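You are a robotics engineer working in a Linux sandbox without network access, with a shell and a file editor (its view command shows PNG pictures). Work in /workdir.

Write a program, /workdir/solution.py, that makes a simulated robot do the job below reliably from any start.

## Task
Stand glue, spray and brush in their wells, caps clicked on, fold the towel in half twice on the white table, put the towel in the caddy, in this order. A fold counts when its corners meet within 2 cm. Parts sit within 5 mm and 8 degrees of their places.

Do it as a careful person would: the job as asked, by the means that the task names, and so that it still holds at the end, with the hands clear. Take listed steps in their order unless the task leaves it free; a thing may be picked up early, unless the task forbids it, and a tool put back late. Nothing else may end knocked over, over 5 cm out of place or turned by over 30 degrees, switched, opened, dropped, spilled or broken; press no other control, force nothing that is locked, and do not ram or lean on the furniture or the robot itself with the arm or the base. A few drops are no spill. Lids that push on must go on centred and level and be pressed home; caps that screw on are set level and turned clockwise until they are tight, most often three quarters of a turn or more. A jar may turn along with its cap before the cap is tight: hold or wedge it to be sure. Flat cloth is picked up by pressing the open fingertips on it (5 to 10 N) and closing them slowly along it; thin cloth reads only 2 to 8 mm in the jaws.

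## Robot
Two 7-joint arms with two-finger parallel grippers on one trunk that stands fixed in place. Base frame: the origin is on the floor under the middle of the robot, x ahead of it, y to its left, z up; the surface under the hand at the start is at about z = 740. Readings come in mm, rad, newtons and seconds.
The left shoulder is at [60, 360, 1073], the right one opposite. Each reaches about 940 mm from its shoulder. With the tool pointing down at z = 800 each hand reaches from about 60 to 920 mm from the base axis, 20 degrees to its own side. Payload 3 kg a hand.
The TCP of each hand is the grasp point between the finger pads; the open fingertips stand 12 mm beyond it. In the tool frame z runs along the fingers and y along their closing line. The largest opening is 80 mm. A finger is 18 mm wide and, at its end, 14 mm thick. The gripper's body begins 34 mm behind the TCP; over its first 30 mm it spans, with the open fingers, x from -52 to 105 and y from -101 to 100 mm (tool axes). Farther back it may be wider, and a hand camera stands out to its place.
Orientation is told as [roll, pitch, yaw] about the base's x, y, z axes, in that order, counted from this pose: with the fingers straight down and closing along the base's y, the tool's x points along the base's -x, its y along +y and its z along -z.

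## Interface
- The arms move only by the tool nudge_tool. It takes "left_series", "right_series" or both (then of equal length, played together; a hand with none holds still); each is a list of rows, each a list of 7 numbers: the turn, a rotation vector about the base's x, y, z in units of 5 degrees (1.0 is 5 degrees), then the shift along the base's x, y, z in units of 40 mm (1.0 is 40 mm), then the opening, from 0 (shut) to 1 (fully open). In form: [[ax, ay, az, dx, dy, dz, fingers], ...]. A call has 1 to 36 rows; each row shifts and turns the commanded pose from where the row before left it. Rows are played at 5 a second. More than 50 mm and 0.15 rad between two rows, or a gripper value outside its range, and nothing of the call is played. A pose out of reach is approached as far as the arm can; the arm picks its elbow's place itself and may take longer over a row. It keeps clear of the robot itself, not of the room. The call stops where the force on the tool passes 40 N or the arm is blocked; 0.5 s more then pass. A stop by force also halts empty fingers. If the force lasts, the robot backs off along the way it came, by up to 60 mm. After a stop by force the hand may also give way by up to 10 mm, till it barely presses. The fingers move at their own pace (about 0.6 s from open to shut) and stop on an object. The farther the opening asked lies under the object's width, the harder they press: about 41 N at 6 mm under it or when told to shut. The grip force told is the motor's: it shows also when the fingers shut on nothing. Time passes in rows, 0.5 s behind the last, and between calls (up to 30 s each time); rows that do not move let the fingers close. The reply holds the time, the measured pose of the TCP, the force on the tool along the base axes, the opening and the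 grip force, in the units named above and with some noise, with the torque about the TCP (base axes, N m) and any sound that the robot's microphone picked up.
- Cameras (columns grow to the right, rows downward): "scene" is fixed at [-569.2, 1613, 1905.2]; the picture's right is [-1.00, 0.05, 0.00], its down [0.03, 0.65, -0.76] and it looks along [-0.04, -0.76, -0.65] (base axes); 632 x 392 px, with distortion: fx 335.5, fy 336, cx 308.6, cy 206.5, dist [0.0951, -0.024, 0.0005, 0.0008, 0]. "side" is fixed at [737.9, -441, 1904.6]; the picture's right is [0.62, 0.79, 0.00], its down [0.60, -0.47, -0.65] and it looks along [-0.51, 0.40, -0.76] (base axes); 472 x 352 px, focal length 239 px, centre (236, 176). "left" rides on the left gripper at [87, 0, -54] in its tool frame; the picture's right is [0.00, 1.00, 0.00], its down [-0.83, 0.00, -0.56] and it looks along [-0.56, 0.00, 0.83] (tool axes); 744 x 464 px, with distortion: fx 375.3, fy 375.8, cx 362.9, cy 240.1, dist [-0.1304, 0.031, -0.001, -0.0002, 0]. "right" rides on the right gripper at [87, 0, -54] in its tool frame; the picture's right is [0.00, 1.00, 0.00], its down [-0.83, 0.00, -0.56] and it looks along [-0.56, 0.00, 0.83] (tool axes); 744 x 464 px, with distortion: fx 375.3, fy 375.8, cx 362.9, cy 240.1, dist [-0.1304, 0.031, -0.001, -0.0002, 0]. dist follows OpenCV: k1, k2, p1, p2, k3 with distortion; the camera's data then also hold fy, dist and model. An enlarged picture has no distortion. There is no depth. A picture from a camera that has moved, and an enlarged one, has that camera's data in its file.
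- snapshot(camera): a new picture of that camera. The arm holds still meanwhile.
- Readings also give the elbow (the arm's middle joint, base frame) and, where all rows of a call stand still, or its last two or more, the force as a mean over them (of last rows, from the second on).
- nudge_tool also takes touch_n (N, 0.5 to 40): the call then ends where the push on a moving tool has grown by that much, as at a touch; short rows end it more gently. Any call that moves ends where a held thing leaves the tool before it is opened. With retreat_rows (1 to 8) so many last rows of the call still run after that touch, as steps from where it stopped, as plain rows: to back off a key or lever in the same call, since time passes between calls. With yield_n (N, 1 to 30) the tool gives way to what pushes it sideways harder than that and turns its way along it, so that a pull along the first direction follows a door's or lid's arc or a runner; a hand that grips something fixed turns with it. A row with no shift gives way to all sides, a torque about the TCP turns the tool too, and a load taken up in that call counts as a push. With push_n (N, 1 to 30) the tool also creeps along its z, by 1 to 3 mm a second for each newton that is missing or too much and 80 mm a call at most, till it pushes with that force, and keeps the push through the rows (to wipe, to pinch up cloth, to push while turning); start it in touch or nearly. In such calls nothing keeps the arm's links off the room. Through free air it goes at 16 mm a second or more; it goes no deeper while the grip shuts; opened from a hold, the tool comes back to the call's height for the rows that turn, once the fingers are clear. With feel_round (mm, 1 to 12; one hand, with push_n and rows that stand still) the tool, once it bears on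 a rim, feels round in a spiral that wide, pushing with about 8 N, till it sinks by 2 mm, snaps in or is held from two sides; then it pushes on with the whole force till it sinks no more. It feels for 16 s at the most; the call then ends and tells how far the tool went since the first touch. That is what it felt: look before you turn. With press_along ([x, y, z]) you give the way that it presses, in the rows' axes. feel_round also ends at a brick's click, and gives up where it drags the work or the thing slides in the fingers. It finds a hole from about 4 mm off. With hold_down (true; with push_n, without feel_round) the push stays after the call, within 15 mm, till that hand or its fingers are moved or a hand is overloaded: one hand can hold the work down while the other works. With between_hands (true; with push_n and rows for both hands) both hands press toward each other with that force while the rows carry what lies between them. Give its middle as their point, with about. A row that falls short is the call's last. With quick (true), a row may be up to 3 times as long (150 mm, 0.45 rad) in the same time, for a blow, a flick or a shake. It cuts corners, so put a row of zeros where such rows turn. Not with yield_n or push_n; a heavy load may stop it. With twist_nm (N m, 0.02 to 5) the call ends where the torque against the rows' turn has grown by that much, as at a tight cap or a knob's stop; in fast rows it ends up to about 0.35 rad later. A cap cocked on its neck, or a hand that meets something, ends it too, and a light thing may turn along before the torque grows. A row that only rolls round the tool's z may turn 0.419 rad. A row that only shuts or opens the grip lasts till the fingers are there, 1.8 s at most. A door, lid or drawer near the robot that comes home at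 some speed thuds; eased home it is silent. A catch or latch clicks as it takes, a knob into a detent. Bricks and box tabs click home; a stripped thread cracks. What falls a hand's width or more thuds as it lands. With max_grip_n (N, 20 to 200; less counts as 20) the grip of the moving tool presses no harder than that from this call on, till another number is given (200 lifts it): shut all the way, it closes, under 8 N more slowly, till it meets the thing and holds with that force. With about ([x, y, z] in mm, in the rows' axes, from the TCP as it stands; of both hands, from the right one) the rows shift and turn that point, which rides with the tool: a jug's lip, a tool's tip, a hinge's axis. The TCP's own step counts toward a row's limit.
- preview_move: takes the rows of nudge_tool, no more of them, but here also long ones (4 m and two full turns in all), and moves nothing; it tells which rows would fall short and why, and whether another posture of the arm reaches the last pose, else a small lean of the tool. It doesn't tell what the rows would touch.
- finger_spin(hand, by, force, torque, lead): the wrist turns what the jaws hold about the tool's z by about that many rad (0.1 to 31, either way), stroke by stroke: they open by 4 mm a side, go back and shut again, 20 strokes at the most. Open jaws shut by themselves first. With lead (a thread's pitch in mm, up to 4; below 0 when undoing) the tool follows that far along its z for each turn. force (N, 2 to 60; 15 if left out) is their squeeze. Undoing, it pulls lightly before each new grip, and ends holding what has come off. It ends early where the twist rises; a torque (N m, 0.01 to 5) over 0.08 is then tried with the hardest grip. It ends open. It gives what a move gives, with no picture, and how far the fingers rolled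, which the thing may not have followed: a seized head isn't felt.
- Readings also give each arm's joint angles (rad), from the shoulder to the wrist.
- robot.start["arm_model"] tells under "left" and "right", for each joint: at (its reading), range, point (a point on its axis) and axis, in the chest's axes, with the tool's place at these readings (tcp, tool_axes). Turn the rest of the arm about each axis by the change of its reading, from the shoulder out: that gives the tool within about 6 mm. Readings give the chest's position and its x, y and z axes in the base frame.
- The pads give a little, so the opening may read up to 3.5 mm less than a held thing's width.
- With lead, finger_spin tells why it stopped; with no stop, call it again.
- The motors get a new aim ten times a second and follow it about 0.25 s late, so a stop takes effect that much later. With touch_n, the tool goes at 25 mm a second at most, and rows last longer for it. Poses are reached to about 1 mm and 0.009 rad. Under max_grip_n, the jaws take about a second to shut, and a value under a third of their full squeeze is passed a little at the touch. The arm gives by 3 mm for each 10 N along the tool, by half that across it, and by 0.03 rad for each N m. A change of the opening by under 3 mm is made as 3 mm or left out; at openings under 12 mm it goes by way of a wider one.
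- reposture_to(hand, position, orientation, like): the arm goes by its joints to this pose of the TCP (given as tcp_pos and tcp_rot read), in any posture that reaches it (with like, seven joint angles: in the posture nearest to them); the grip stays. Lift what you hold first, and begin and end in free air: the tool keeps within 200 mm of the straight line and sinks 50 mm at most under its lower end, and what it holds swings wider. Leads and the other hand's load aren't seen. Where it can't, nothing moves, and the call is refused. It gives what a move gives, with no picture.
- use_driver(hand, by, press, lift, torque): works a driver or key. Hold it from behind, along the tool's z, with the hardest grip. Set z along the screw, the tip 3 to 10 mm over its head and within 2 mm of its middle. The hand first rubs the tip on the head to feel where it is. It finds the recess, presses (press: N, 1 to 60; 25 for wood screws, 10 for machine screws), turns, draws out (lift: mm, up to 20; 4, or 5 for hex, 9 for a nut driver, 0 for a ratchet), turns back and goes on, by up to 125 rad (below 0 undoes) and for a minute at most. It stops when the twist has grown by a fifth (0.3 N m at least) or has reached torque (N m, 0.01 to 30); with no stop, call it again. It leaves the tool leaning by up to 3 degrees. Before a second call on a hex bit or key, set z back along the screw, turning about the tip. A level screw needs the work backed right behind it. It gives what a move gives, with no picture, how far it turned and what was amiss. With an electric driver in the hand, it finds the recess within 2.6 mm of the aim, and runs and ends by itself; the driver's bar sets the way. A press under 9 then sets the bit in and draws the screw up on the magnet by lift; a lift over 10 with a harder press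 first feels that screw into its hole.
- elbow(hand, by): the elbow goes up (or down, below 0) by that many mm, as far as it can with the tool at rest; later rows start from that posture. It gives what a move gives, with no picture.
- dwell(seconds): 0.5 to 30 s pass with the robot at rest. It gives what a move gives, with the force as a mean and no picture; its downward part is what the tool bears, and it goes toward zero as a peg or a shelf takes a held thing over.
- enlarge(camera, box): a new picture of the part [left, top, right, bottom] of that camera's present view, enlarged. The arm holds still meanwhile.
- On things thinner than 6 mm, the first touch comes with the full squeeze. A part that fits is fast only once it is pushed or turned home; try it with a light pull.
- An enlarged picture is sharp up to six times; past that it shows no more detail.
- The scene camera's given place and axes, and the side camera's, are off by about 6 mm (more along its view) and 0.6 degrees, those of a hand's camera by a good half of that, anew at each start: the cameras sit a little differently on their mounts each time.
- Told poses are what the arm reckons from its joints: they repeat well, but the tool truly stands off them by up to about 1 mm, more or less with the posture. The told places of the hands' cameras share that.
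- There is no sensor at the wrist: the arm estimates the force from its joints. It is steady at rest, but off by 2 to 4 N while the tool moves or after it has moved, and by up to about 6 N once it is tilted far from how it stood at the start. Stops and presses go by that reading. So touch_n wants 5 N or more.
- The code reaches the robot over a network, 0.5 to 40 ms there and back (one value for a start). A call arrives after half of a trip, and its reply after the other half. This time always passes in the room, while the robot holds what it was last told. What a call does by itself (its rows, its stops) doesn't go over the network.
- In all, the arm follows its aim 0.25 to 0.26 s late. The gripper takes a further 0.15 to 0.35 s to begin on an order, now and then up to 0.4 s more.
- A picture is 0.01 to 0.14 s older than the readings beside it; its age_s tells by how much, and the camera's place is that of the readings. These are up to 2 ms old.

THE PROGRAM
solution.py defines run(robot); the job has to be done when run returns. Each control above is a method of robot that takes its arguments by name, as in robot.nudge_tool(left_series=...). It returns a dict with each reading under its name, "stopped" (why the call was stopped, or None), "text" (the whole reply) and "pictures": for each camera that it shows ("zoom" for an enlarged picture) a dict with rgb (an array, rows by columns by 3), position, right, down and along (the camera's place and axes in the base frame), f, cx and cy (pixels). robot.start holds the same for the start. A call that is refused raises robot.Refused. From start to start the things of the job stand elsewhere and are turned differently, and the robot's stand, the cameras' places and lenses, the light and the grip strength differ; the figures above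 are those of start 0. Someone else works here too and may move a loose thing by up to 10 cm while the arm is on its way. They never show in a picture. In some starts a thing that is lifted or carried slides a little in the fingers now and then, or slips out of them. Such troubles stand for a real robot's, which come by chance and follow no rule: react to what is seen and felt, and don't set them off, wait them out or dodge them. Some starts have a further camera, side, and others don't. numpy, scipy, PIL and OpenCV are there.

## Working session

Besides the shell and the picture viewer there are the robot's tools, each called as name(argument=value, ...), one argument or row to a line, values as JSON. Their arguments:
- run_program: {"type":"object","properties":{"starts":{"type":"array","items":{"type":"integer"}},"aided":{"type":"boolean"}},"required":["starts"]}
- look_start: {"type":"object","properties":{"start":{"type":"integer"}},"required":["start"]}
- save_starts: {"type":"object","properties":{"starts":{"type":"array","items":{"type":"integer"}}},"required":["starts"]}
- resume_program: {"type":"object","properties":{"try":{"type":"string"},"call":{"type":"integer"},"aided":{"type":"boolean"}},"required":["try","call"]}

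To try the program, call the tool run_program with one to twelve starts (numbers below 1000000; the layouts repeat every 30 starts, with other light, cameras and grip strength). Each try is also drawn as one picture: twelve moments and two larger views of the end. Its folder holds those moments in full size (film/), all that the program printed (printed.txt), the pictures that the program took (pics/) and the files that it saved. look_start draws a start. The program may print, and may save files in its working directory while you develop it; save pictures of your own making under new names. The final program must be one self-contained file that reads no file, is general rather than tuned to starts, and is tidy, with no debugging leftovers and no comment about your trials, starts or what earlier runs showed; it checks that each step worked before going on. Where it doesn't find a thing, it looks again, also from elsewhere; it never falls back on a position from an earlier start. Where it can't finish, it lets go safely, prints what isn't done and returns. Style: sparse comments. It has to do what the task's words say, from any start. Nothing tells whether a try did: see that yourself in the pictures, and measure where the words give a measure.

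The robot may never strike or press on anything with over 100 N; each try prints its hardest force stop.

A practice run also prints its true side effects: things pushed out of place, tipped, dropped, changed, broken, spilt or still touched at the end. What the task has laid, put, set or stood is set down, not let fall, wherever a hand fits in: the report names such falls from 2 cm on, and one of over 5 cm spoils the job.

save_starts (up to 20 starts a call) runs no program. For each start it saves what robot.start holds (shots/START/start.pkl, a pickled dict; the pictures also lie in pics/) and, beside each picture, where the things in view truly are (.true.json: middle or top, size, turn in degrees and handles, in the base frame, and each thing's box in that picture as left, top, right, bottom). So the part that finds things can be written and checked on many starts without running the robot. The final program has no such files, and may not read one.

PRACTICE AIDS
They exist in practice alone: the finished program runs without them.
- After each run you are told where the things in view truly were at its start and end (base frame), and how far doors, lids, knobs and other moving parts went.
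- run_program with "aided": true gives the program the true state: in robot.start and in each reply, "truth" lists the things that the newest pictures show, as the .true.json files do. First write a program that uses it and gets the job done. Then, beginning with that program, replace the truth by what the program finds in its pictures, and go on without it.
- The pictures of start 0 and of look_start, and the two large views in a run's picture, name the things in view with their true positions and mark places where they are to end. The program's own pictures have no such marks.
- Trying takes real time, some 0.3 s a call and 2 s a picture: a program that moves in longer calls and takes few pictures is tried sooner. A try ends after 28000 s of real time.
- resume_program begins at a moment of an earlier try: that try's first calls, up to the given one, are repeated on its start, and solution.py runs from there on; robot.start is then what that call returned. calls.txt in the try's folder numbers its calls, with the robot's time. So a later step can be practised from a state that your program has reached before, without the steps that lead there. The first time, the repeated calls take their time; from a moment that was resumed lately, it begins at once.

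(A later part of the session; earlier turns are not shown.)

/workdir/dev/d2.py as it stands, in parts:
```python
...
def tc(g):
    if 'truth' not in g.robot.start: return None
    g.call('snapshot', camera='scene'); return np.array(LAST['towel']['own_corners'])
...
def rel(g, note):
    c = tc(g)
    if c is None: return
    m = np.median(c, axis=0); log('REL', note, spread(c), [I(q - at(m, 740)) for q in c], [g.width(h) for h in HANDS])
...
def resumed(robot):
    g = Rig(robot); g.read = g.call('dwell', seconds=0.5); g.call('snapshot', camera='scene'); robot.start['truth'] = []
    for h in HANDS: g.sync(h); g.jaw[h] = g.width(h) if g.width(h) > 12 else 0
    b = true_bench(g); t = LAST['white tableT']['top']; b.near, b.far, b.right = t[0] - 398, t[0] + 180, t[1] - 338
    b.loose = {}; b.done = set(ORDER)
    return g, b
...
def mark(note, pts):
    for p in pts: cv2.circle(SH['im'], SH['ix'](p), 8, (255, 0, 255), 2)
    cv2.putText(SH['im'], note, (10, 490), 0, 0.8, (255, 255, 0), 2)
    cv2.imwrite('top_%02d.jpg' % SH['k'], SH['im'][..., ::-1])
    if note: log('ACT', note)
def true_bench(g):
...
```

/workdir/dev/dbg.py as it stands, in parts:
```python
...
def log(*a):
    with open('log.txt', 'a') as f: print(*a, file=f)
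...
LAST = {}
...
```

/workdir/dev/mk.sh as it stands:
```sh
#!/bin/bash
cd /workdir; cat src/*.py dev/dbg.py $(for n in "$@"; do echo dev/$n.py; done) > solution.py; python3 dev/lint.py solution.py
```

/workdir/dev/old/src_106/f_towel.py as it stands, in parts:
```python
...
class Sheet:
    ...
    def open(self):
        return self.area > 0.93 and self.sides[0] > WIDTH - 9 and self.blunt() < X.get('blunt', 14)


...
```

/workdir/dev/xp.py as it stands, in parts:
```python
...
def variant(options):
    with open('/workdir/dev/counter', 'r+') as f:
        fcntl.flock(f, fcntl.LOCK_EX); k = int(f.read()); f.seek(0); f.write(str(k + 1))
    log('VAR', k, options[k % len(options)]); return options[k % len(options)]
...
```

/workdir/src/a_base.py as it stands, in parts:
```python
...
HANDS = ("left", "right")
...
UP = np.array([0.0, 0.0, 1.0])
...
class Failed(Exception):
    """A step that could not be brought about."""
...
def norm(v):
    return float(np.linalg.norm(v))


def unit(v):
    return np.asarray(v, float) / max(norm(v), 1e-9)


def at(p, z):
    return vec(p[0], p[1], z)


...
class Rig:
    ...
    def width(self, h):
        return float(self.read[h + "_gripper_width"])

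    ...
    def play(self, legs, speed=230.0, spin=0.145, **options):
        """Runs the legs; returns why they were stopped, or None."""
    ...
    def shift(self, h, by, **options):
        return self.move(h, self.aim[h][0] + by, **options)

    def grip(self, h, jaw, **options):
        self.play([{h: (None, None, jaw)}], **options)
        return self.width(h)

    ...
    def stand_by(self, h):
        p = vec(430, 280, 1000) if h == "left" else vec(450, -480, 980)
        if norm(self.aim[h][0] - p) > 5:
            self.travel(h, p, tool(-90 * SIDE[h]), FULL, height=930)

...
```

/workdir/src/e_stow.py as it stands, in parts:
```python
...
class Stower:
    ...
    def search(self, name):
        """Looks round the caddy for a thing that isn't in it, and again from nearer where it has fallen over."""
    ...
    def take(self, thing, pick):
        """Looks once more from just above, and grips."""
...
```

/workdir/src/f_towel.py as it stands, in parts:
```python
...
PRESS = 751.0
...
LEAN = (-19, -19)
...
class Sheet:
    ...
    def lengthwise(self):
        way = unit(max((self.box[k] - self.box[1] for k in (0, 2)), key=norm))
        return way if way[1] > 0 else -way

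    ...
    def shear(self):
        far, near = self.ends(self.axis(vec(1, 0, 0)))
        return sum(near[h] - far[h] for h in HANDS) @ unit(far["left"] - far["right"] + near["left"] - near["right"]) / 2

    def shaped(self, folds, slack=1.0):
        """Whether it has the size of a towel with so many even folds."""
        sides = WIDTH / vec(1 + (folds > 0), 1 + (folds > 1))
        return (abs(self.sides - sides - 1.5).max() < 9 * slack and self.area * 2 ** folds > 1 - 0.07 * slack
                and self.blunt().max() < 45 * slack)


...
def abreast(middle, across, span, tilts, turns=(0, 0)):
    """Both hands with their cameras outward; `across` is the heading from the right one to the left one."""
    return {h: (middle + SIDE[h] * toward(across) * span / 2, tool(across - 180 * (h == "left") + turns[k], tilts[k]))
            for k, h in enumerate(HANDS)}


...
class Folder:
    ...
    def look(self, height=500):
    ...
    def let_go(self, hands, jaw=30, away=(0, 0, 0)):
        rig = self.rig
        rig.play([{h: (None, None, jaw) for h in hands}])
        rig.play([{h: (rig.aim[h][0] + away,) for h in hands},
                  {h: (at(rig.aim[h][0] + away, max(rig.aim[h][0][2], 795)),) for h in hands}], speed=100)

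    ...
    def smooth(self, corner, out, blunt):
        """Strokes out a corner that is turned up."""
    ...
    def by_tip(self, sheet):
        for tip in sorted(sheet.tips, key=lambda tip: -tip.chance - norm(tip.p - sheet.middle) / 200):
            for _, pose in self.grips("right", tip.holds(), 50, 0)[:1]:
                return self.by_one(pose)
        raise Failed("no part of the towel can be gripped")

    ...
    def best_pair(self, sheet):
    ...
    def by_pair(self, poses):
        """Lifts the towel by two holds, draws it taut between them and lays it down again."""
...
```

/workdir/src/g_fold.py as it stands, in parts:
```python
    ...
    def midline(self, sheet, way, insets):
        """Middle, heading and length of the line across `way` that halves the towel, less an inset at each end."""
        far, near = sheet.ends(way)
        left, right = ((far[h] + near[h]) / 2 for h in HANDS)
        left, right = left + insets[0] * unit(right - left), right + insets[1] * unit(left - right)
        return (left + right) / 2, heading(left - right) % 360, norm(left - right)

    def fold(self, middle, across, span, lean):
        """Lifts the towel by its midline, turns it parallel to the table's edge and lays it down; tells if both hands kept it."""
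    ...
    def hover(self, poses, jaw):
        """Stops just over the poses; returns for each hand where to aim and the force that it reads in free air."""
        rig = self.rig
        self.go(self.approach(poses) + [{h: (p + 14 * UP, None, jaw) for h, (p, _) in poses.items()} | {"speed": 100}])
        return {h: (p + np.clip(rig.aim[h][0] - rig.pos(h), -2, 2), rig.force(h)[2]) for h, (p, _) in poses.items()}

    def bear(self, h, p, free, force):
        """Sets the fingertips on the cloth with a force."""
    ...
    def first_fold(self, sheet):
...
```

```bash
cd /workdir; cat > dev/an123.py <<'EOF'
import re, glob, sys, numpy as np
out=[]
for d in sorted(glob.glob('runs/11[578]_*')+glob.glob('runs/12[1-9]_*')):
    L=open(d+'/log.txt').read().split('\n')
    own=None; idx=None; first=False; lp=rp=None
    for l in L:
        if l.startswith('   own'): own=np.array(eval(re.search(r'\[\[.*?\]\]',l).group()),float)+.5*np.array([1,0,0])
        if l.startswith('ACT fold1'):
            c=own; o=np.argsort(-c[:,1]); nl,fl=sorted(o[:2],key=lambda k:c[k,0]); nr,fr=sorted(o[2:],key=lambda k:c[k,0]); idx=(nl,fl,fr,nr); first=True; lp=None
        m=re.search(r'\| L (\[.*?\]) r(\[.*?\]) F(\[.*?\]) w([\d.]+)',l)
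        if m and first:
            p=eval(m[1])
            if p[2]<760 and 38<float(m[4])<43: lp=np.array(p); lr=eval(m[2]); lf=eval(m[3])
        m=re.search(r'\| R (\[.*?\]) r(\[.*?\]) F(\[.*?\]) w([\d.]+)',l)
        if m and first:
            p=eval(m[1])
            if p[2]<760 and 38<float(m[4])<43: rp=np.array(p)
        if l.startswith('TAKE up ') and first and lp is not None:
            first=False; w=eval(re.findall(r'\[[-\d., ]+\]',l)[-2])[0]; c=own[list(idx)]
            u=c[0]+c[1]-c[2]-c[3]; u[2]=0; u/=np.linalg.norm(u); n=np.array([u[1],-u[0],0])
            top=(c[0]+c[3])/2; bot=(c[1]+c[2])/2
            out.append((idx[0]%2,round((lp-bot)@u,1),'%-12s par %d  Ltop %5.1f Lbot %5.1f  Rtop %5.1f Rbot %5.1f inset %4.0f  z %.1f r%s F%s w %.1f %s'%(d[5:],idx[0]%2,(lp-top)@u,(lp-bot)@u,(rp-top)@u,(rp-bot)@u,(lp-bot)@n,lp[2],lr,lf,w,'OK' if w>3.45 else '')))
for o in sorted(out): print(o[2])
EOF
python3 dev/an123.py
```

```text
122_start87  par 0  Ltop  -4.8 Lbot  -5.3  Rtop  -3.3 Rbot  -3.8 inset   38  z 756.5 r[0, -19, 1] F[-1.3, 1.8, 10.8] w 4.2 OK
118_start74  par 0  Ltop  -0.3 Lbot  -3.8  Rtop   3.8 Rbot   0.3 inset   38  z 756.7 r[0, -19, 1] F[0.1, 1.9, 12.4] w 4.3 OK
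117_start56  par 0  Ltop  -6.2 Lbot  -3.7  Rtop  -4.0 Rbot  -1.6 inset   37  z 756.7 r[0, -19, 1] F[-0.9, 1.2, 11.5] w 4.4 OK
118_start68  par 0  Ltop -11.0 Lbot  -3.2  Rtop -11.0 Rbot  -3.3 inset   37  z 756.1 r[0, -19, 1] F[-1.9, 1.5, 11.4] w 4.4 OK
121_start72  par 0  Ltop  -3.1 Lbot  -3.1  Rtop  -2.5 Rbot  -2.5 inset   40  z 756.2 r[0, -19, 0] F[-0.6, 2.4, 10.3] w 4.2 OK
118_start75  par 0  Ltop  -2.4 Lbot  -2.9  Rtop  -2.0 Rbot  -2.5 inset   39  z 756.5 r[0, -19, -1] F[0.0, -1.1, 13.1] w 2.9 
121_start67  par 0  Ltop  -0.7 Lbot  -2.2  Rtop   0.2 Rbot  -1.3 inset   40  z 756.4 r[0, -19, 0] F[0.3, 2.8, 11.4] w 4.3 OK
121_start74  par 0  Ltop  -3.7 Lbot  -2.2  Rtop  -3.4 Rbot  -2.0 inset   39  z 756.5 r[0, -19, 0] F[-0.4, 3.0, 11.4] w 4.2 OK
117_start64  par 0  Ltop  -2.6 Lbot  -2.1  Rtop  -1.8 Rbot  -1.3 inset   40  z 756.2 r[0, -18, 0] F[0.1, 3.4, 12.3] w 4.0 OK
118_start70  par 0  Ltop  -7.0 Lbot  -2.0  Rtop  -6.5 Rbot  -1.5 inset   38  z 756.3 r[0, -19, 0] F[1.1, 3.3, 10.0] w 4.1 OK
122_start83  par 0  Ltop  -9.9 Lbot  -1.7  Rtop -12.7 Rbot  -4.5 inset   40  z 756.4 r[0, -19, 0] F[0.7, 4.5, 14.1] w 5.9 OK
118_start72  par 0  Ltop  -3.1 Lbot  -1.6  Rtop  -1.9 Rbot  -0.4 inset   39  z 756.5 r[0, -19, 0] F[2.0, 1.8, 10.7] w 4.2 OK
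122_start86  par 0  Ltop  -4.8 Lbot  -1.4  Rtop  -7.4 Rbot  -4.0 inset   39  z 756.3 r[0, -19, -1] F[-1.6, 1.4, 11.0] w 2.9 
122_start83  par 0  Ltop  -8.6 Lbot  -1.1  Rtop  -7.5 Rbot  -0.0 inset   39  z 756.5 r[0, -19, 0] F[0.2, 3.7, 14.2] w 4.2 OK
118_start66  par 0  Ltop  -4.5 Lbot  -0.5  Rtop  -2.3 Rbot   1.7 inset   38  z 756.4 r[0, -19, 1] F[1.6, 1.4, 10.6] w 4.0 OK
122_start80  par 0  Ltop  -5.8 Lbot  -0.3  Rtop  -3.6 Rbot   1.9 inset   39  z 756.2 r[0, -19, 1] F[-1.8, 0.2, 10.7] w 4.1 OK
121_start57  par 0  Ltop  -4.6 Lbot  -0.2  Rtop  -4.2 Rbot   0.3 inset   40  z 756.6 r[0, -19, 0] F[-0.9, 2.4, 13.3] w 4.4 OK
118_start66  par 0  Ltop  -3.1 Lbot  -0.1  Rtop  -3.7 Rbot  -0.7 inset   38  z 756.7 r[0, -19, 0] F[-0.2, 1.8, 11.6] w 2.2 
117_start49  par 0  Ltop   1.6 Lbot   0.1  Rtop   2.1 Rbot   0.6 inset   38  z 756.7 r[0, -19, 0] F[-1.0, 1.9, 14.7] w 3.5 OK
122_start89  par 0  Ltop   0.9 Lbot   0.4  Rtop   2.1 Rbot   1.6 inset   39  z 756.0 r[0, -19, 0] F[0.6, 2.2, 13.3] w 4.0 OK
121_start40  par 0  Ltop  -1.7 Lbot   0.8  Rtop   1.6 Rbot   4.1 inset   39  z 756.5 r[0, -19, 1] F[-2.5, 3.4, 11.2] w 3.8 OK
121_start69  par 0  Ltop  -1.1 Lbot   0.9  Rtop   0.8 Rbot   2.8 inset   39  z 756.4 r[0, -19, 0] F[-1.0, 2.8, 13.7] w 4.3 OK
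118_start68  par 0  Ltop  -1.6 Lbot   1.4  Rtop  -0.0 Rbot   2.9 inset   37  z 756.1 r[0, -19, 1] F[-0.3, 1.4, 14.8] w 2.2 
122_start82  par 0  Ltop  -3.2 Lbot   1.8  Rtop  -1.6 Rbot   3.4 inset   37  z 756.0 r[0, -19, 0] F[-1.4, 1.5, 10.7] w 3.8 OK
122_start82  par 0  Ltop  -2.4 Lbot   2.1  Rtop  -1.7 Rbot   2.8 inset   37  z 756.0 r[0, -19, 1] F[1.4, 2.9, 13.1] w 5.2 OK
118_start71  par 0  Ltop  -1.8 Lbot   2.2  Rtop  -0.0 Rbot   3.9 inset   37  z 756.6 r[0, -19, 1] F[-1.9, 1.6, 13.1] w 3.5 OK
122_start88  par 0  Ltop  -2.3 Lbot   2.6  Rtop  -3.5 Rbot   1.5 inset   37  z 756.5 r[0, -19, -1] F[-2.8, -0.2, 12.7] w 3.7 OK
118_start77  par 0  Ltop  -3.5 Lbot   5.9  Rtop  -1.2 Rbot   8.2 inset   31  z 756.7 r[0, -19, 0] F[0.6, 1.7, 8.9] w 2.7 
122_start83  par 1  Ltop  -2.1 Lbot -11.1  Rtop  -0.5 Rbot  -9.5 inset   39  z 756.5 r[0, -19, 0] F[1.4, 2.0, 12.9] w 2.1 
122_start87  par 1  Ltop  -0.6 Lbot  -9.1  Rtop   1.6 Rbot  -6.9 inset   37  z 756.3 r[0, -19, 0] F[-0.7, 0.4, 10.0] w 4.1 OK
122_start86  par 1  Ltop   3.1 Lbot  -7.9  Rtop   3.0 Rbot  -8.0 inset   38  z 756.2 r[0, -19, -1] F[-1.2, 0.9, 11.0] w 2.2 
122_start78  par 1  Ltop  -2.2 Lbot  -7.7  Rtop   0.9 Rbot  -4.6 inset   38  z 755.7 r[0, -19, 1] F[-0.4, 1.9, 10.5] w 3.0 
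118_start70  par 1  Ltop  -1.4 Lbot  -7.4  Rtop  -0.7 Rbot  -6.7 inset   40  z 756.4 r[0, -19, 0] F[1.5, 3.8, 13.0] w 2.2 
121_start61  par 1  Ltop  -2.9 Lbot  -6.4  Rtop  -2.9 Rbot  -6.4 inset   38  z 756.5 r[0, -19, -1] F[2.0, 4.8, 11.6] w 2.4 
121_start59  par 1  Ltop  -1.3 Lbot  -5.8  Rtop  -1.2 Rbot  -5.7 inset   40  z 756.3 r[0, -19, 0] F[-1.7, 0.1, 9.9] w 4.0 OK
122_start85  par 1  Ltop   1.2 Lbot  -5.3  Rtop   1.7 Rbot  -4.8 inset   40  z 756.3 r[0, -19, -1] F[-0.7, 2.0, 11.6] w 3.6 OK
122_start85  par 1  Ltop   1.7 Lbot  -5.3  Rtop   1.8 Rbot  -5.2 inset   38  z 756.2 r[0, -19, 0] F[-0.1, 1.8, 9.9] w 2.8 
118_start77  par 1  Ltop  -1.6 Lbot  -5.1  Rtop  -0.0 Rbot  -3.5 inset   37  z 756.4 r[0, -19, 0] F[-0.7, 1.9, 12.2] w 3.0 
122_start86  par 1  Ltop   0.1 Lbot  -4.4  Rtop  -0.9 Rbot  -5.4 inset   39  z 756.2 r[0, -19, -1] F[-1.4, 1.4, 12.0] w 2.2 
118_start75  par 1  Ltop  -5.1 Lbot  -4.2  Rtop  -6.7 Rbot  -5.7 inset   38  z 756.4 r[0, -19, -1] F[-0.8, 2.7, 14.3] w 2.9 
122_start88  par 1  Ltop   1.9 Lbot  -4.1  Rtop   2.9 Rbot  -3.1 inset   37  z 756.5 r[0, -19, 0] F[-2.3, 0.5, 13.1] w 3.1 
118_start75  par 1  Ltop   0.1 Lbot  -3.9  Rtop   1.7 Rbot  -2.3 inset   39  z 756.1 r[0, -19, 0] F[0.5, 1.5, 16.2] w 2.9 
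118_start67  par 1  Ltop  -0.0 Lbot  -3.5  Rtop   0.6 Rbot  -2.9 inset   40  z 756.5 r[0, -19, 1] F[0.1, 2.3, 10.2] w 4.3 OK
121_start52  par 1  Ltop   2.6 Lbot  -2.9  Rtop   4.9 Rbot  -0.6 inset   36  z 756.5 r[0, -19, 0] F[-1.1, 2.4, 13.6] w 3.1 
122_start78  par 1  Ltop  -2.9 Lbot  -2.9  Rtop  -2.6 Rbot  -2.6 inset   40  z 755.8 r[0, -19, 0] F[-1.5, 2.6, 10.5] w 4.2 OK
122_start84  par 1  Ltop   1.0 Lbot  -2.8  Rtop   3.7 Rbot  -0.1 inset   39  z 756.9 r[0, -19, -3] F[-1.7, 3.4, 9.8] w 3.1 
121_start60  par 1  Ltop   0.8 Lbot  -2.7  Rtop  -0.2 Rbot  -3.7 inset   37  z 756.9 r[0, -19, 0] F[0.0, 3.3, 14.0] w 3.6 OK
118_start69  par 1  Ltop   1.1 Lbot  -1.9  Rtop   2.3 Rbot  -0.7 inset   42  z 756.4 r[0, -19, 0] F[0.2, 2.6, 14.5] w 2.9 
118_start69  par 1  Ltop   1.2 Lbot  -1.8  Rtop   2.0 Rbot  -1.0 inset   39  z 756.5 r[0, -19, 0] F[0.0, -0.3, 11.7] w 2.9 
118_start69  par 1  Ltop   3.7 Lbot  -0.8  Rtop   5.4 Rbot   0.9 inset   39  z 756.4 r[0, -19, 1] F[-0.7, 2.5, 12.1] w 2.9 
121_start49  par 1  Ltop   2.6 Lbot  -0.4  Rtop   4.1 Rbot   1.1 inset   37  z 756.9 r[0, -19, 0] F[0.1, 2.9, 13.0] w 3.2 
122_start79  par 1  Ltop   2.4 Lbot  -0.1  Rtop   4.5 Rbot   2.0 inset   40  z 756.2 r[0, -19, 1] F[-2.1, 1.2, 13.4] w 3.0 
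122_start81  par 1  Ltop  -0.4 Lbot   0.1  Rtop   0.8 Rbot   1.3 inset   39  z 755.6 r[0, -19, 0] F[-1.8, 2.4, 12.5] w 3.0 
```

```bash
cd /workdir; cat > dev/e64.py <<'EOF'
V = dict(a=6, b=9)
def parity(g, s, note):
    c = np.array(LAST['towel']['own_corners']); o = np.argsort(-c[:, 1]); nl = min(o[:2], key=lambda k: c[k, 0])
    far, near = [dict(zip(HANDS, sorted(pair, key=lambda p: -p[1]))) for pair in np.array(sorted(s.corners, key=lambda p: -p[0])).reshape(2, 2, 3)]
    log('PAR', note, nl % 2, 'shear', round(s.shear(), 1), 'diag', round(norm(near['left'] - far['right']) - norm(near['right'] - far['left']), 1), s.blunt().round())
    return nl % 2
def bite(f, s, off):
    g = f.rig
    middle, across, span = f.midline(s, s.lengthwise(), (38, 12))
    P = lambda z: abreast(at(middle, z), across, span, LEAN); c = tc(g); mark('fold2', [middle])
    side = s.lengthwise()
    poses = {h: (p + side * (off if h == 'left' else off / 3), a) for h, (p, a) in P(PRESS + 3).items()}
    marks = f.hover(poses, 41)
    f.bear('right', *marks['right'], 11)
    g.grip('right', 0, max_grip_n=20); down = {'right': g.aim['right']}; g.shift('right', 18 * UP, speed=40)
    f.bear('left', *marks['left'], 12)
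    g.grip('left', 0, max_grip_n=20); down['left'] = g.aim['left']
    g.play([P(780)], speed=60); log('OFF', off); take(g, c, 'up')
    return middle, across, span, down
def main(robot):
    g, b = resumed(robot); f = Folder(b)
    b.loose = true_bench(g).loose; b.done = set(); name = variant(list(V))
    g.stand_by("left")
    s = f.look(); stroked = False
    while True:
        if g.read['time'] > 330: raise Failed('late')
        flat, blunt = s.shaped(0), s.blunt()
        if flat:
            tc(g); odd = parity(g, s, 'flat')
            if blunt.max() < 19 and odd: break
        stroked = flat and odd and not stroked
        if stroked:
            for corner, short in zip(s.box[blunt >= 15], blunt[blunt >= 15]): f.smooth(corner, unit(corner - s.middle), short)
        elif poses := f.best_pair(s): f.by_pair(poses)
        else: f.by_tip(s)
        s = f.look()
    f.first_fold(s)
    for off in (V[name], 15 - V[name] if name == 'a' else 4):
        s = f.look(420)
        middle, across, span, down = bite(f, s, off)
        if g.width('left') > 3.45 or off != V[name]: break
        g.play([down], speed=40); f.let_go(HANDS, 41)
    f.fold(middle, across, span, LEAN); rel(g, 'PACKET')
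    s = f.look(420); log('EVEN', s.sides.round(1))
EOF
bash dev/mk.sh d2 xp e64
```

```text
NO ATTR held setter 1018
NO ATTR f seek 2339
```

run_program(
  starts=[49,57,40,52,59,60,61,67,69,72,81,89],
  aided=true,
)

```text
start 49: the program ran to its end; ended at 284 s after 151 calls; force stops 0; side effects: none; picture: runs/123_start49/film.png
truly, at the start (base frame, mm): glue stick middle [444.0, 283.0, 786.0], turned 163.0 degrees; bed spray middle [561.0, 248.0, 792.0], turned 163.0 degrees; nozzle brush middle [538.0, 378.0, 752.0], turned -107.0 degrees; glue cap middle [578.0, 305.0, 757.0], turned 163.0 degrees; spray cap middle [462.0, 340.0, 760.0], turned 163.0 degrees; towel middle [439.0, -152.0, 771.0], its own corners [[402.0, -170.0, 741.0], [477.0, -245.0, 746.0], [393.0, -159.0, 780.0], [476.0, -50.0, 741.0]], 18% lying open; white table top [646.0, -233.0, 740.0], turned -90.0 degrees; caddy top [520.0, 318.0, 744.0], turned 163.0 degrees; caddy middle [511.0, 289.0, 756.0], turned 163.0 degrees; box leaflet middle [935.0, 107.0, 873.0], turned -90.0 degrees; fan carrier middle [636.0, 589.0, 764.0], turned 0.0 degrees
truly, at the end (base frame, mm): glue stick middle [444.0, 283.0, 786.0], turned 163.0 degrees; bed spray middle [561.0, 248.0, 792.0], turned 163.0 degrees; nozzle brush middle [538.0, 378.0, 752.0], turned -107.0 degrees; glue cap middle [578.0, 305.0, 757.0], turned 163.0 degrees; spray cap middle [462.0, 340.0, 760.0], turned 163.0 degrees; towel middle [487.0, -44.0, 744.0], its own corners [[409.0, 29.0, 747.0], [437.0, 42.0, 747.0], [411.0, 31.0, 742.0], [407.0, 25.0, 748.0]], 26% lying open; white table top [646.0, -233.0, 740.0], turned -90.0 degrees; caddy top [520.0, 318.0, 744.0], turned 163.0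 degrees; caddy middle [511.0, 289.0, 756.0], turned 163.0 degrees; fan carrier middle [636.0, 589.0, 764.0], turned 0.0 degrees

start 57: the program ran to its end; ended at 250 s after 131 calls; force stops 0; side effects: none; picture: runs/123_start57/film.png
truly, at the start (base frame, mm): glue stick middle [562.0, 199.0, 786.0], turned 104.0 degrees; bed spray middle [591.0, 81.0, 792.0], turned 104.0 degrees; nozzle brush middle [691.0, 167.0, 752.0], turned -166.0 degrees; glue cap middle [649.0, 95.0, 757.0], turned 104.0 degrees; spray cap middle [620.0, 214.0, 760.0], turned 104.0 degrees; towel middle [445.0, -292.0, 770.0], its own corners [[398.0, -308.0, 746.0], [449.0, -404.0, 741.0], [388.0, -350.0, 753.0], [472.0, -174.0, 741.0]], 18% lying open; white table top [646.0, -333.0, 740.0], turned -90.0 degrees; caddy top [630.0, 152.0, 744.0], turned 104.0 degrees; caddy middle [601.0, 145.0, 756.0], turned 104.0 degrees; fan carrier middle [636.0, 489.0, 764.0], turned 0.0 degrees
truly, at the end (base frame, mm): glue stick middle [562.0, 199.0, 786.0], turned 104.0 degrees; bed spray middle [591.0, 81.0, 792.0], turned 104.0 degrees; nozzle brush middle [691.0, 167.0, 752.0], turned -166.0 degrees; glue cap middle [649.0, 95.0, 757.0], turned 104.0 degrees; spray cap middle [620.0, 214.0, 760.0], turned 104.0 degrees; towel middle [482.0, -174.0, 746.0], its own corners [[369.0, -164.0, 741.0], [370.0, -165.0, 745.0], [419.0, -82.0, 741.0], [454.0, -73.0, 751.0]], 30% lying open; white table top [646.0, -333.0, 740.0], turned -90.0 degrees; caddy top [630.0, 152.0, 744.0], turned 104.0 degrees; caddy middle [601.0, 145.0, 756.0], turned 104.0 degrees; fan carrier middle [636.0, 489.0, 764.0], turned 0.0 degrees

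start 40: the program ran to its end; ended at 242 s after 133 calls; force stops 0; side effects: none; picture: runs/123_start40/film.png
truly, at the start (base frame, mm): glue stick middle [442.0, 255.0, 786.0], turned 174.0 degrees; bed spray middle [563.0, 241.0, 792.0], turned 174.0 degrees; nozzle brush middle [517.0, 365.0, 752.0], turned -96.0 degrees; glue cap middle [570.0, 301.0, 757.0], turned 174.0 degrees; spray cap middle [448.0, 315.0, 760.0], turned 174.0 degrees; towel middle [415.0, -184.0, 766.0], its own corners [[367.0, -192.0, 743.0], [421.0, -284.0, 741.0], [340.0, -222.0, 761.0], [466.0, -83.0, 741.0]], 18% lying open; white table top [646.0, -183.0, 740.0], turned -90.0 degrees; caddy top [509.0, 303.0, 744.0], turned 174.0 degrees; caddy middle [506.0, 273.0, 756.0], turned 174.0 degrees; fan carrier middle [636.0, 639.0, 764.0], turned 0.0 degrees
truly, at the end (base frame, mm): glue stick middle [442.0, 255.0, 786.0], turned 174.0 degrees; bed spray middle [563.0, 241.0, 792.0], turned 174.0 degrees; nozzle brush middle [517.0, 365.0, 752.0], turned -96.0 degrees; glue cap middle [570.0, 301.0, 757.0], turned 174.0 degrees; spray cap middle [448.0, 315.0, 760.0], turned 174.0 degrees; towel middle [493.0, -33.0, 744.0], its own corners [[419.0, 43.0, 745.0], [415.0, 38.0, 747.0], [421.0, 46.0, 746.0], [429.0, 47.0, 741.0]], 27% lying open; white table top [646.0, -183.0, 740.0], turned -90.0 degrees; caddy top [509.0, 303.0, 744.0], turned 174.0 degrees; caddy middle [506.0, 273.0, 756.0], turned 174.0 degrees

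start 52: the program ran to its end; ended at 208 s after 113 calls; force stops 0; side effects: none; picture: runs/123_start52/film.png
truly, at the start (base frame, mm): glue stick middle [558.0, 316.0, 786.0], turned 84.0 degrees; bed spray middle [546.0, 195.0, 792.0], turned 84.0 degrees; nozzle brush middle [669.0, 242.0, 752.0], turned 174.0 degrees; glue cap middle [605.0, 189.0, 757.0], turned 84.0 degrees; spray cap middle [618.0, 310.0, 760.0], turned 84.0 degrees; towel middle [452.0, -137.0, 764.0], its own corners [[407.0, -148.0, 746.0], [473.0, -218.0, 754.0], [385.0, -176.0, 741.0], [451.0, -22.0, 741.0]], 18% lying open; white table top [646.0, -183.0, 740.0], turned -90.0 degrees; caddy top [607.0, 249.0, 744.0], turned 84.0 degrees; caddy middle [577.0, 252.0, 756.0], turned 84.0 degrees; fan carrier middle [636.0, 639.0, 764.0], turned 0.0 degrees; box leaflet middle [935.0, 157.0, 873.0], turned -90.0 degrees
truly, at the end (base frame, mm): glue stick middle [558.0, 316.0, 786.0], turned 84.0 degrees; bed spray middle [546.0, 195.0, 792.0], turned 84.0 degrees; nozzle brush middle [669.0, 242.0, 752.0], turned 174.0 degrees; glue cap middle [605.0, 189.0, 757.0], turned 84.0 degrees; spray cap middle [618.0, 310.0, 760.0], turned 84.0 degrees; towel middle [485.0, -30.0, 745.0], its own corners [[407.0, 43.0, 743.0], [404.0, 37.0, 742.0], [408.0, 44.0, 741.0], [428.0, 51.0, 743.0]], 25% lying open; white table top [646.0, -183.0, 740.0], turned -90.0 degrees; caddy top [607.0, 249.0, 744.0], turned 84.0 degrees; caddy middle [577.0, 252.0, 756.0], turned 84.0 degrees

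start 59: the program ran to its end; ended at 210 s after 112 calls; force stops 0; side effects: none; picture: runs/123_start59/film.png
truly, at the start (base frame, mm): glue stick middle [438.0, 171.0, 786.0], turned 155.0 degrees; bed spray middle [549.0, 120.0, 792.0], turned 155.0 degrees; nozzle brush middle [544.0, 252.0, 752.0], turned -115.0 degrees; glue cap middle [574.0, 175.0, 757.0], turned 155.0 degrees; spray cap middle [463.0, 226.0, 760.0], turned 155.0 degrees; towel middle [450.0, -352.0, 766.0], its own corners [[404.0, -378.0, 741.0], [497.0, -454.0, 752.0], [414.0, -400.0, 792.0], [424.0, -220.0, 741.0]], 23% lying open; white table top [646.0, -333.0, 740.0], turned -90.0 degrees; caddy top [517.0, 195.0, 744.0], turned 155.0 degrees; fan carrier middle [636.0, 489.0, 764.0], turned 0.0 degrees; caddy middle [505.0, 168.0, 756.0], turned 155.0 degrees
truly, at the end (base frame, mm): glue stick middle [438.0, 171.0, 786.0], turned 155.0 degrees; bed spray middle [549.0, 120.0, 792.0], turned 155.0 degrees; nozzle brush middle [544.0, 252.0, 752.0], turned -115.0 degrees; glue cap middle [574.0, 175.0, 757.0], turned 155.0 degrees; spray cap middle [463.0, 226.0, 760.0], turned 155.0 degrees; towel middle [490.0, -174.0, 744.0], its own corners [[416.0, -100.0, 754.0], [412.0, -100.0, 743.0], [418.0, -97.0, 742.0], [424.0, -97.0, 741.0]], 26% lying open; white table top [646.0, -333.0, 740.0], turned -90.0 degrees; caddy top [517.0, 195.0, 744.0], turned 155.0 degrees; caddy middle [505.0, 168.0, 756.0], turned 155.0 degrees; fan carrier middle [636.0, 489.0, 764.0], turned 0.0 degrees

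start 60: the program ran to its end; ended at 236 s after 131 calls; force stops 0; side effects: none; picture: runs/123_start60/film.png
truly, at the start (base frame, mm): glue stick middle [535.0, 191.0, 786.0], turned 7.0 degrees; bed spray middle [413.0, 177.0, 792.0], turned 7.0 degrees; nozzle brush middle [487.0, 67.0, 752.0], turned 97.0 degrees; glue cap middle [421.0, 117.0, 757.0], turned 7.0 degrees; spray cap middle [542.0, 132.0, 760.0], turned 7.0 degrees; towel middle [480.0, -156.0, 765.0], its own corners [[434.0, -187.0, 760.0], [498.0, -250.0, 758.0], [407.0, -207.0, 741.0], [508.0, -67.0, 741.0]], 18% lying open; white table top [646.0, -183.0, 740.0], turned -90.0 degrees; caddy top [480.0, 129.0, 744.0], turned 7.0 degrees; caddy middle [476.0, 159.0, 756.0], turned 7.0 degrees; winder leaflet middle [935.0, -293.0, 873.0], turned -90.0 degrees
truly, at the end (base frame, mm): glue stick middle [535.0, 191.0, 786.0], turned 7.0 degrees; bed spray middle [413.0, 177.0, 792.0], turned 7.0 degrees; nozzle brush middle [487.0, 67.0, 752.0], turned 97.0 degrees; glue cap middle [421.0, 117.0, 757.0], turned 7.0 degrees; spray cap middle [542.0, 132.0, 760.0], turned 7.0 degrees; towel middle [471.0, -90.0, 746.0], its own corners [[402.0, -2.0, 741.0], [353.0, -117.0, 747.0], [350.0, -109.0, 741.0], [434.0, 12.0, 757.0]], 32% lying open; white table top [646.0, -183.0, 740.0], turned -90.0 degrees; caddy top [480.0, 129.0, 744.0], turned 7.0 degrees; caddy middle [476.0, 159.0, 756.0], turned 7.0 degrees

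start 61: the program ran to its end; ended at 305 s after 150 calls; force stops 0; side effects: none; picture: runs/123_start61/film.png
truly, at the start (base frame, mm): glue stick middle [380.0, 237.0, 786.0], turned 127.0 degrees; bed spray middle [453.0, 139.0, 792.0], turned 127.0 degrees; nozzle brush middle [512.0, 257.0, 752.0], turned -143.0 degrees; glue cap middle [501.0, 175.0, 757.0], turned 127.0 degrees; spray cap middle [428.0, 273.0, 760.0], turned 127.0 degrees; towel middle [453.0, -236.0, 766.0], its own corners [[401.0, -241.0, 749.0], [463.0, -329.0, 748.0], [393.0, -293.0, 767.0], [478.0, -121.0, 741.0]], 20% lying open; white table top [646.0, -233.0, 740.0], turned -90.0 degrees; caddy top [461.0, 220.0, 744.0], turned 127.0 degrees; caddy middle [437.0, 202.0, 756.0], turned 127.0 degrees; fan carrier middle [636.0, 589.0, 764.0], turned 0.0 degrees
truly, at the end (base frame, mm): glue stick middle [380.0, 237.0, 786.0], turned 127.0 degrees; bed spray middle [453.0, 139.0, 792.0], turned 127.0 degrees; nozzle brush middle [512.0, 257.0, 752.0], turned -143.0 degrees; glue cap middle [501.0, 175.0, 757.0], turned 127.0 degrees; spray cap middle [428.0, 273.0, 760.0], turned 127.0 degrees; towel middle [485.0, -56.0, 744.0], its own corners [[408.0, 18.0, 753.0], [408.0, 14.0, 743.0], [408.0, 20.0, 741.0], [430.0, 26.0, 745.0]], 26% lying open; white table top [646.0, -233.0, 740.0], turned -90.0 degrees; caddy top [461.0, 220.0, 744.0], turned 127.0 degrees; caddy middle [437.0, 202.0, 756.0], turned 127.0 degrees; fan carrier middle [636.0, 589.0, 764.0], turned 0.0 degrees

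start 67: the program ran to its end; ended at 166 s after 89 calls; force stops 0; side effects: none; picture: runs/123_start67/film.png
truly, at the start (base frame, mm): glue stick middle [396.0, 247.0, 786.0], turned 165.0 degrees; bed spray middle [513.0, 215.0, 792.0], turned 165.0 degrees; nozzle brush middle [487.0, 345.0, 752.0], turned -105.0 degrees; glue cap middle [529.0, 273.0, 757.0], turned 165.0 degrees; spray cap middle [411.0, 305.0, 760.0], turned 165.0 degrees; towel middle [466.0, -181.0, 764.0], its own corners [[390.0, -194.0, 743.0], [476.0, -263.0, 741.0], [424.0, -212.0, 795.0], [479.0, -82.0, 741.0]], 23% lying open; white table top [646.0, -183.0, 740.0], turned -90.0 degrees; caddy top [470.0, 284.0, 744.0], turned 165.0 degrees; caddy middle [462.0, 255.0, 756.0], turned 165.0 degrees; fan carrier middle [636.0, 639.0, 764.0], turned 0.0 degrees
truly, at the end (base frame, mm): glue stick middle [396.0, 247.0, 786.0], turned 165.0 degrees; bed spray middle [513.0, 215.0, 792.0], turned 165.0 degrees; nozzle brush middle [487.0, 345.0, 752.0], turned -105.0 degrees; glue cap middle [529.0, 273.0, 757.0], turned 165.0 degrees; spray cap middle [411.0, 305.0, 760.0], turned 165.0 degrees; towel middle [474.0, -90.0, 745.0], its own corners [[401.0, -13.0, 741.0], [366.0, -68.0, 743.0], [364.0, -65.0, 742.0], [434.0, 17.0, 741.0]], 31% lying open; white table top [646.0, -183.0, 740.0], turned -90.0 degrees; caddy top [470.0, 284.0, 744.0], turned 165.0 degrees; caddy middle [462.0, 255.0, 756.0], turned 165.0 degrees

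start 69: the program ran to its end; ended at 58 s after 30 calls; force stops 0; side effects: none; picture: runs/123_start69/film.png
truly, at the start (base frame, mm): glue stick middle [428.0, 334.0, 786.0], turned 85.0 degrees; bed spray middle [416.0, 213.0, 792.0], turned 85.0 degrees; nozzle brush middle [540.0, 261.0, 752.0], turned 175.0 degrees; glue cap middle [476.0, 207.0, 757.0], turned 85.0 degrees; spray cap middle [488.0, 328.0, 760.0], turned 85.0 degrees; towel middle [431.0, -160.0, 764.0], its own corners [[383.0, -165.0, 742.0], [428.0, -270.0, 750.0], [426.0, -155.0, 794.0], [471.0, -30.0, 741.0]], 25% lying open; white table top [646.0, -183.0, 740.0], turned -90.0 degrees; caddy top [477.0, 267.0, 744.0], turned 85.0 degrees; fan carrier middle [636.0, 639.0, 764.0], turned 0.0 degrees; caddy middle [447.0, 270.0, 756.0], turned 85.0 degrees; box leaflet middle [935.0, 157.0, 873.0], turned -90.0 degrees; winder leaflet middle [935.0, -293.0, 873.0], turned -90.0 degrees
truly, at the end (base frame, mm): glue stick middle [428.0, 334.0, 786.0], turned 85.0 degrees; bed spray middle [416.0, 213.0, 792.0], turned 84.0 degrees; nozzle brush middle [540.0, 261.0, 752.0], turned 175.0 degrees; glue cap middle [476.0, 207.0, 757.0], turned 85.0 degrees; spray cap middle [488.0, 329.0, 760.0], turned 85.0 degrees; towel middle [515.0, 39.0, 752.0], its own corners [[425.0, 40.0, 746.0], [445.0, 5.0, 741.0], [412.0, -2.0, 777.0], [676.0, 46.0, 763.0]], 31% lying open; white table top [646.0, -183.0, 740.0], turned -90.0 degrees; caddy top [477.0, 267.0, 744.0], turned 85.0 degrees; caddy middle [447.0, 270.0, 756.0], turned 85.0 degrees; fan carrier middle [636.0, 639.0, 764.0], turned 0.0 degrees

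start 72: the program ran to its end; ended at 282 s after 154 calls; force stops 0; side effects: none; picture: runs/123_start72/film.png
truly, at the start (base frame, mm): glue stick middle [477.0, 154.0, 786.0], turned -128.0 degrees; bed spray middle [551.0, 250.0, 792.0], turned -128.0 degrees; nozzle brush middle [422.0, 275.0, 752.0], turned -38.0 degrees; glue cap middle [504.0, 287.0, 757.0], turned -128.0 degrees; spray cap middle [429.0, 190.0, 760.0], turned -128.0 degrees; towel middle [514.0, -253.0, 767.0], its own corners [[471.0, -273.0, 744.0], [550.0, -341.0, 757.0], [459.0, -308.0, 757.0], [521.0, -135.0, 741.0]], 19% lying open; white table top [696.0, -283.0, 740.0], turned -90.0 degrees; caddy top [471.0, 236.0, 744.0], turned -128.0 degrees; caddy middle [495.0, 218.0, 756.0], turned -128.0 degrees; fan carrier middle [686.0, 539.0, 764.0], turned 0.0 degrees
truly, at the end (base frame, mm): glue stick middle [477.0, 154.0, 786.0], turned -128.0 degrees; bed spray middle [551.0, 250.0, 792.0], turned -128.0 degrees; nozzle brush middle [422.0, 275.0, 752.0], turned -38.0 degrees; glue cap middle [504.0, 287.0, 757.0], turned -128.0 degrees; spray cap middle [429.0, 190.0, 760.0], turned -128.0 degrees; towel middle [499.0, -134.0, 744.0], its own corners [[423.0, -67.0, 746.0], [450.0, -49.0, 748.0], [426.0, -51.0, 746.0], [422.0, -70.0, 741.0]], 28% lying open; white table top [696.0, -283.0, 740.0], turned -90.0 degrees; caddy top [471.0, 236.0, 744.0], turned -128.0 degrees; caddy middle [495.0, 218.0, 756.0], turned -128.0 degrees; fan carrier middle [686.0, 539.0, 764.0], turned 0.0 degrees

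start 81: the program ran to its end; ended at 164 s after 90 calls; force stops 0; side effects: none; picture: runs/123_start81/film.png
truly, at the start (base frame, mm): glue stick middle [458.0, 105.0, 786.0], turned -127.0 degrees; bed spray middle [531.0, 203.0, 792.0], turned -127.0 degrees; nozzle brush middle [401.0, 226.0, 752.0], turned -37.0 degrees; glue cap middle [483.0, 239.0, 757.0], turned -127.0 degrees; spray cap middle [410.0, 141.0, 760.0], turned -127.0 degrees; towel middle [437.0, -252.0, 765.0], its own corners [[384.0, -249.0, 747.0], [430.0, -352.0, 750.0], [395.0, -250.0, 803.0], [493.0, -167.0, 741.0]], 21% lying open; white table top [646.0, -233.0, 740.0], turned -90.0 degrees; caddy top [451.0, 188.0, 744.0], turned -127.0 degrees; caddy middle [475.0, 170.0, 756.0], turned -127.0 degrees; fan carrier middle [636.0, 589.0, 764.0], turned 0.0 degrees; winder leaflet middle [935.0, -343.0, 873.0], turned -90.0 degrees
truly, at the end (base frame, mm): glue stick middle [458.0, 105.0, 786.0], turned -127.0 degrees; bed spray middle [531.0, 203.0, 792.0], turned -127.0 degrees; nozzle brush middle [401.0, 226.0, 752.0], turned -37.0 degrees; glue cap middle [483.0, 239.0, 757.0], turned -127.0 degrees; spray cap middle [410.0, 141.0, 760.0], turned -127.0 degrees; towel middle [488.0, -165.0, 744.0], its own corners [[413.0, -89.0, 746.0], [412.0, -93.0, 750.0], [415.0, -89.0, 755.0], [419.0, -89.0, 741.0]], 27% lying open; white table top [646.0, -233.0, 740.0], turned -90.0 degrees; caddy top [451.0, 188.0, 744.0], turned -127.0 degrees; caddy middle [475.0, 170.0, 756.0], turned -127.0 degrees; fan carrier middle [636.0, 589.0, 764.0], turned 0.0 degrees

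start 89: the program ran to its end; ended at 359 s after 172 calls; force stops 0; side effects: none; picture: runs/123_start89/film.png
truly, at the start (base frame, mm): glue stick middle [438.0, 171.0, 786.0], turned 155.0 degrees; bed spray middle [549.0, 120.0, 792.0], turned 155.0 degrees; nozzle brush middle [544.0, 252.0, 752.0], turned -115.0 degrees; glue cap middle [574.0, 175.0, 757.0], turned 155.0 degrees; spray cap middle [463.0, 226.0, 760.0], turned 155.0 degrees; towel middle [450.0, -352.0, 766.0], its own corners [[404.0, -378.0, 741.0], [497.0, -454.0, 752.0], [414.0, -400.0, 792.0], [424.0, -220.0, 741.0]], 23% lying open; white table top [646.0, -333.0, 740.0], turned -90.0 degrees; caddy top [517.0, 195.0, 744.0], turned 155.0 degrees; caddy middle [505.0, 168.0, 756.0], turned 155.0 degrees; fan carrier middle [636.0, 489.0, 764.0], turned 0.0 degrees
truly, at the end (base frame, mm): glue stick middle [438.0, 171.0, 786.0], turned 155.0 degrees; bed spray middle [549.0, 120.0, 792.0], turned 155.0 degrees; nozzle brush middle [544.0, 252.0, 752.0], turned -115.0 degrees; glue cap middle [574.0, 175.0, 757.0], turned 155.0 degrees; spray cap middle [463.0, 226.0, 760.0], turned 155.0 degrees; towel middle [551.0, -292.0, 742.0], its own corners [[407.0, -124.0, 741.0], [714.0, -159.0, 752.0], [692.0, -456.0, 750.0], [434.0, -426.0, 747.0]], 95% lying open; white table top [646.0, -333.0, 740.0], turned -90.0 degrees; caddy top [517.0, 195.0, 744.0], turned 155.0 degrees; caddy middle [505.0, 168.0, 756.0], turned 155.0 degrees; fan carrier middle [636.0, 489.0, 764.0], turned 0.0 degrees
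```

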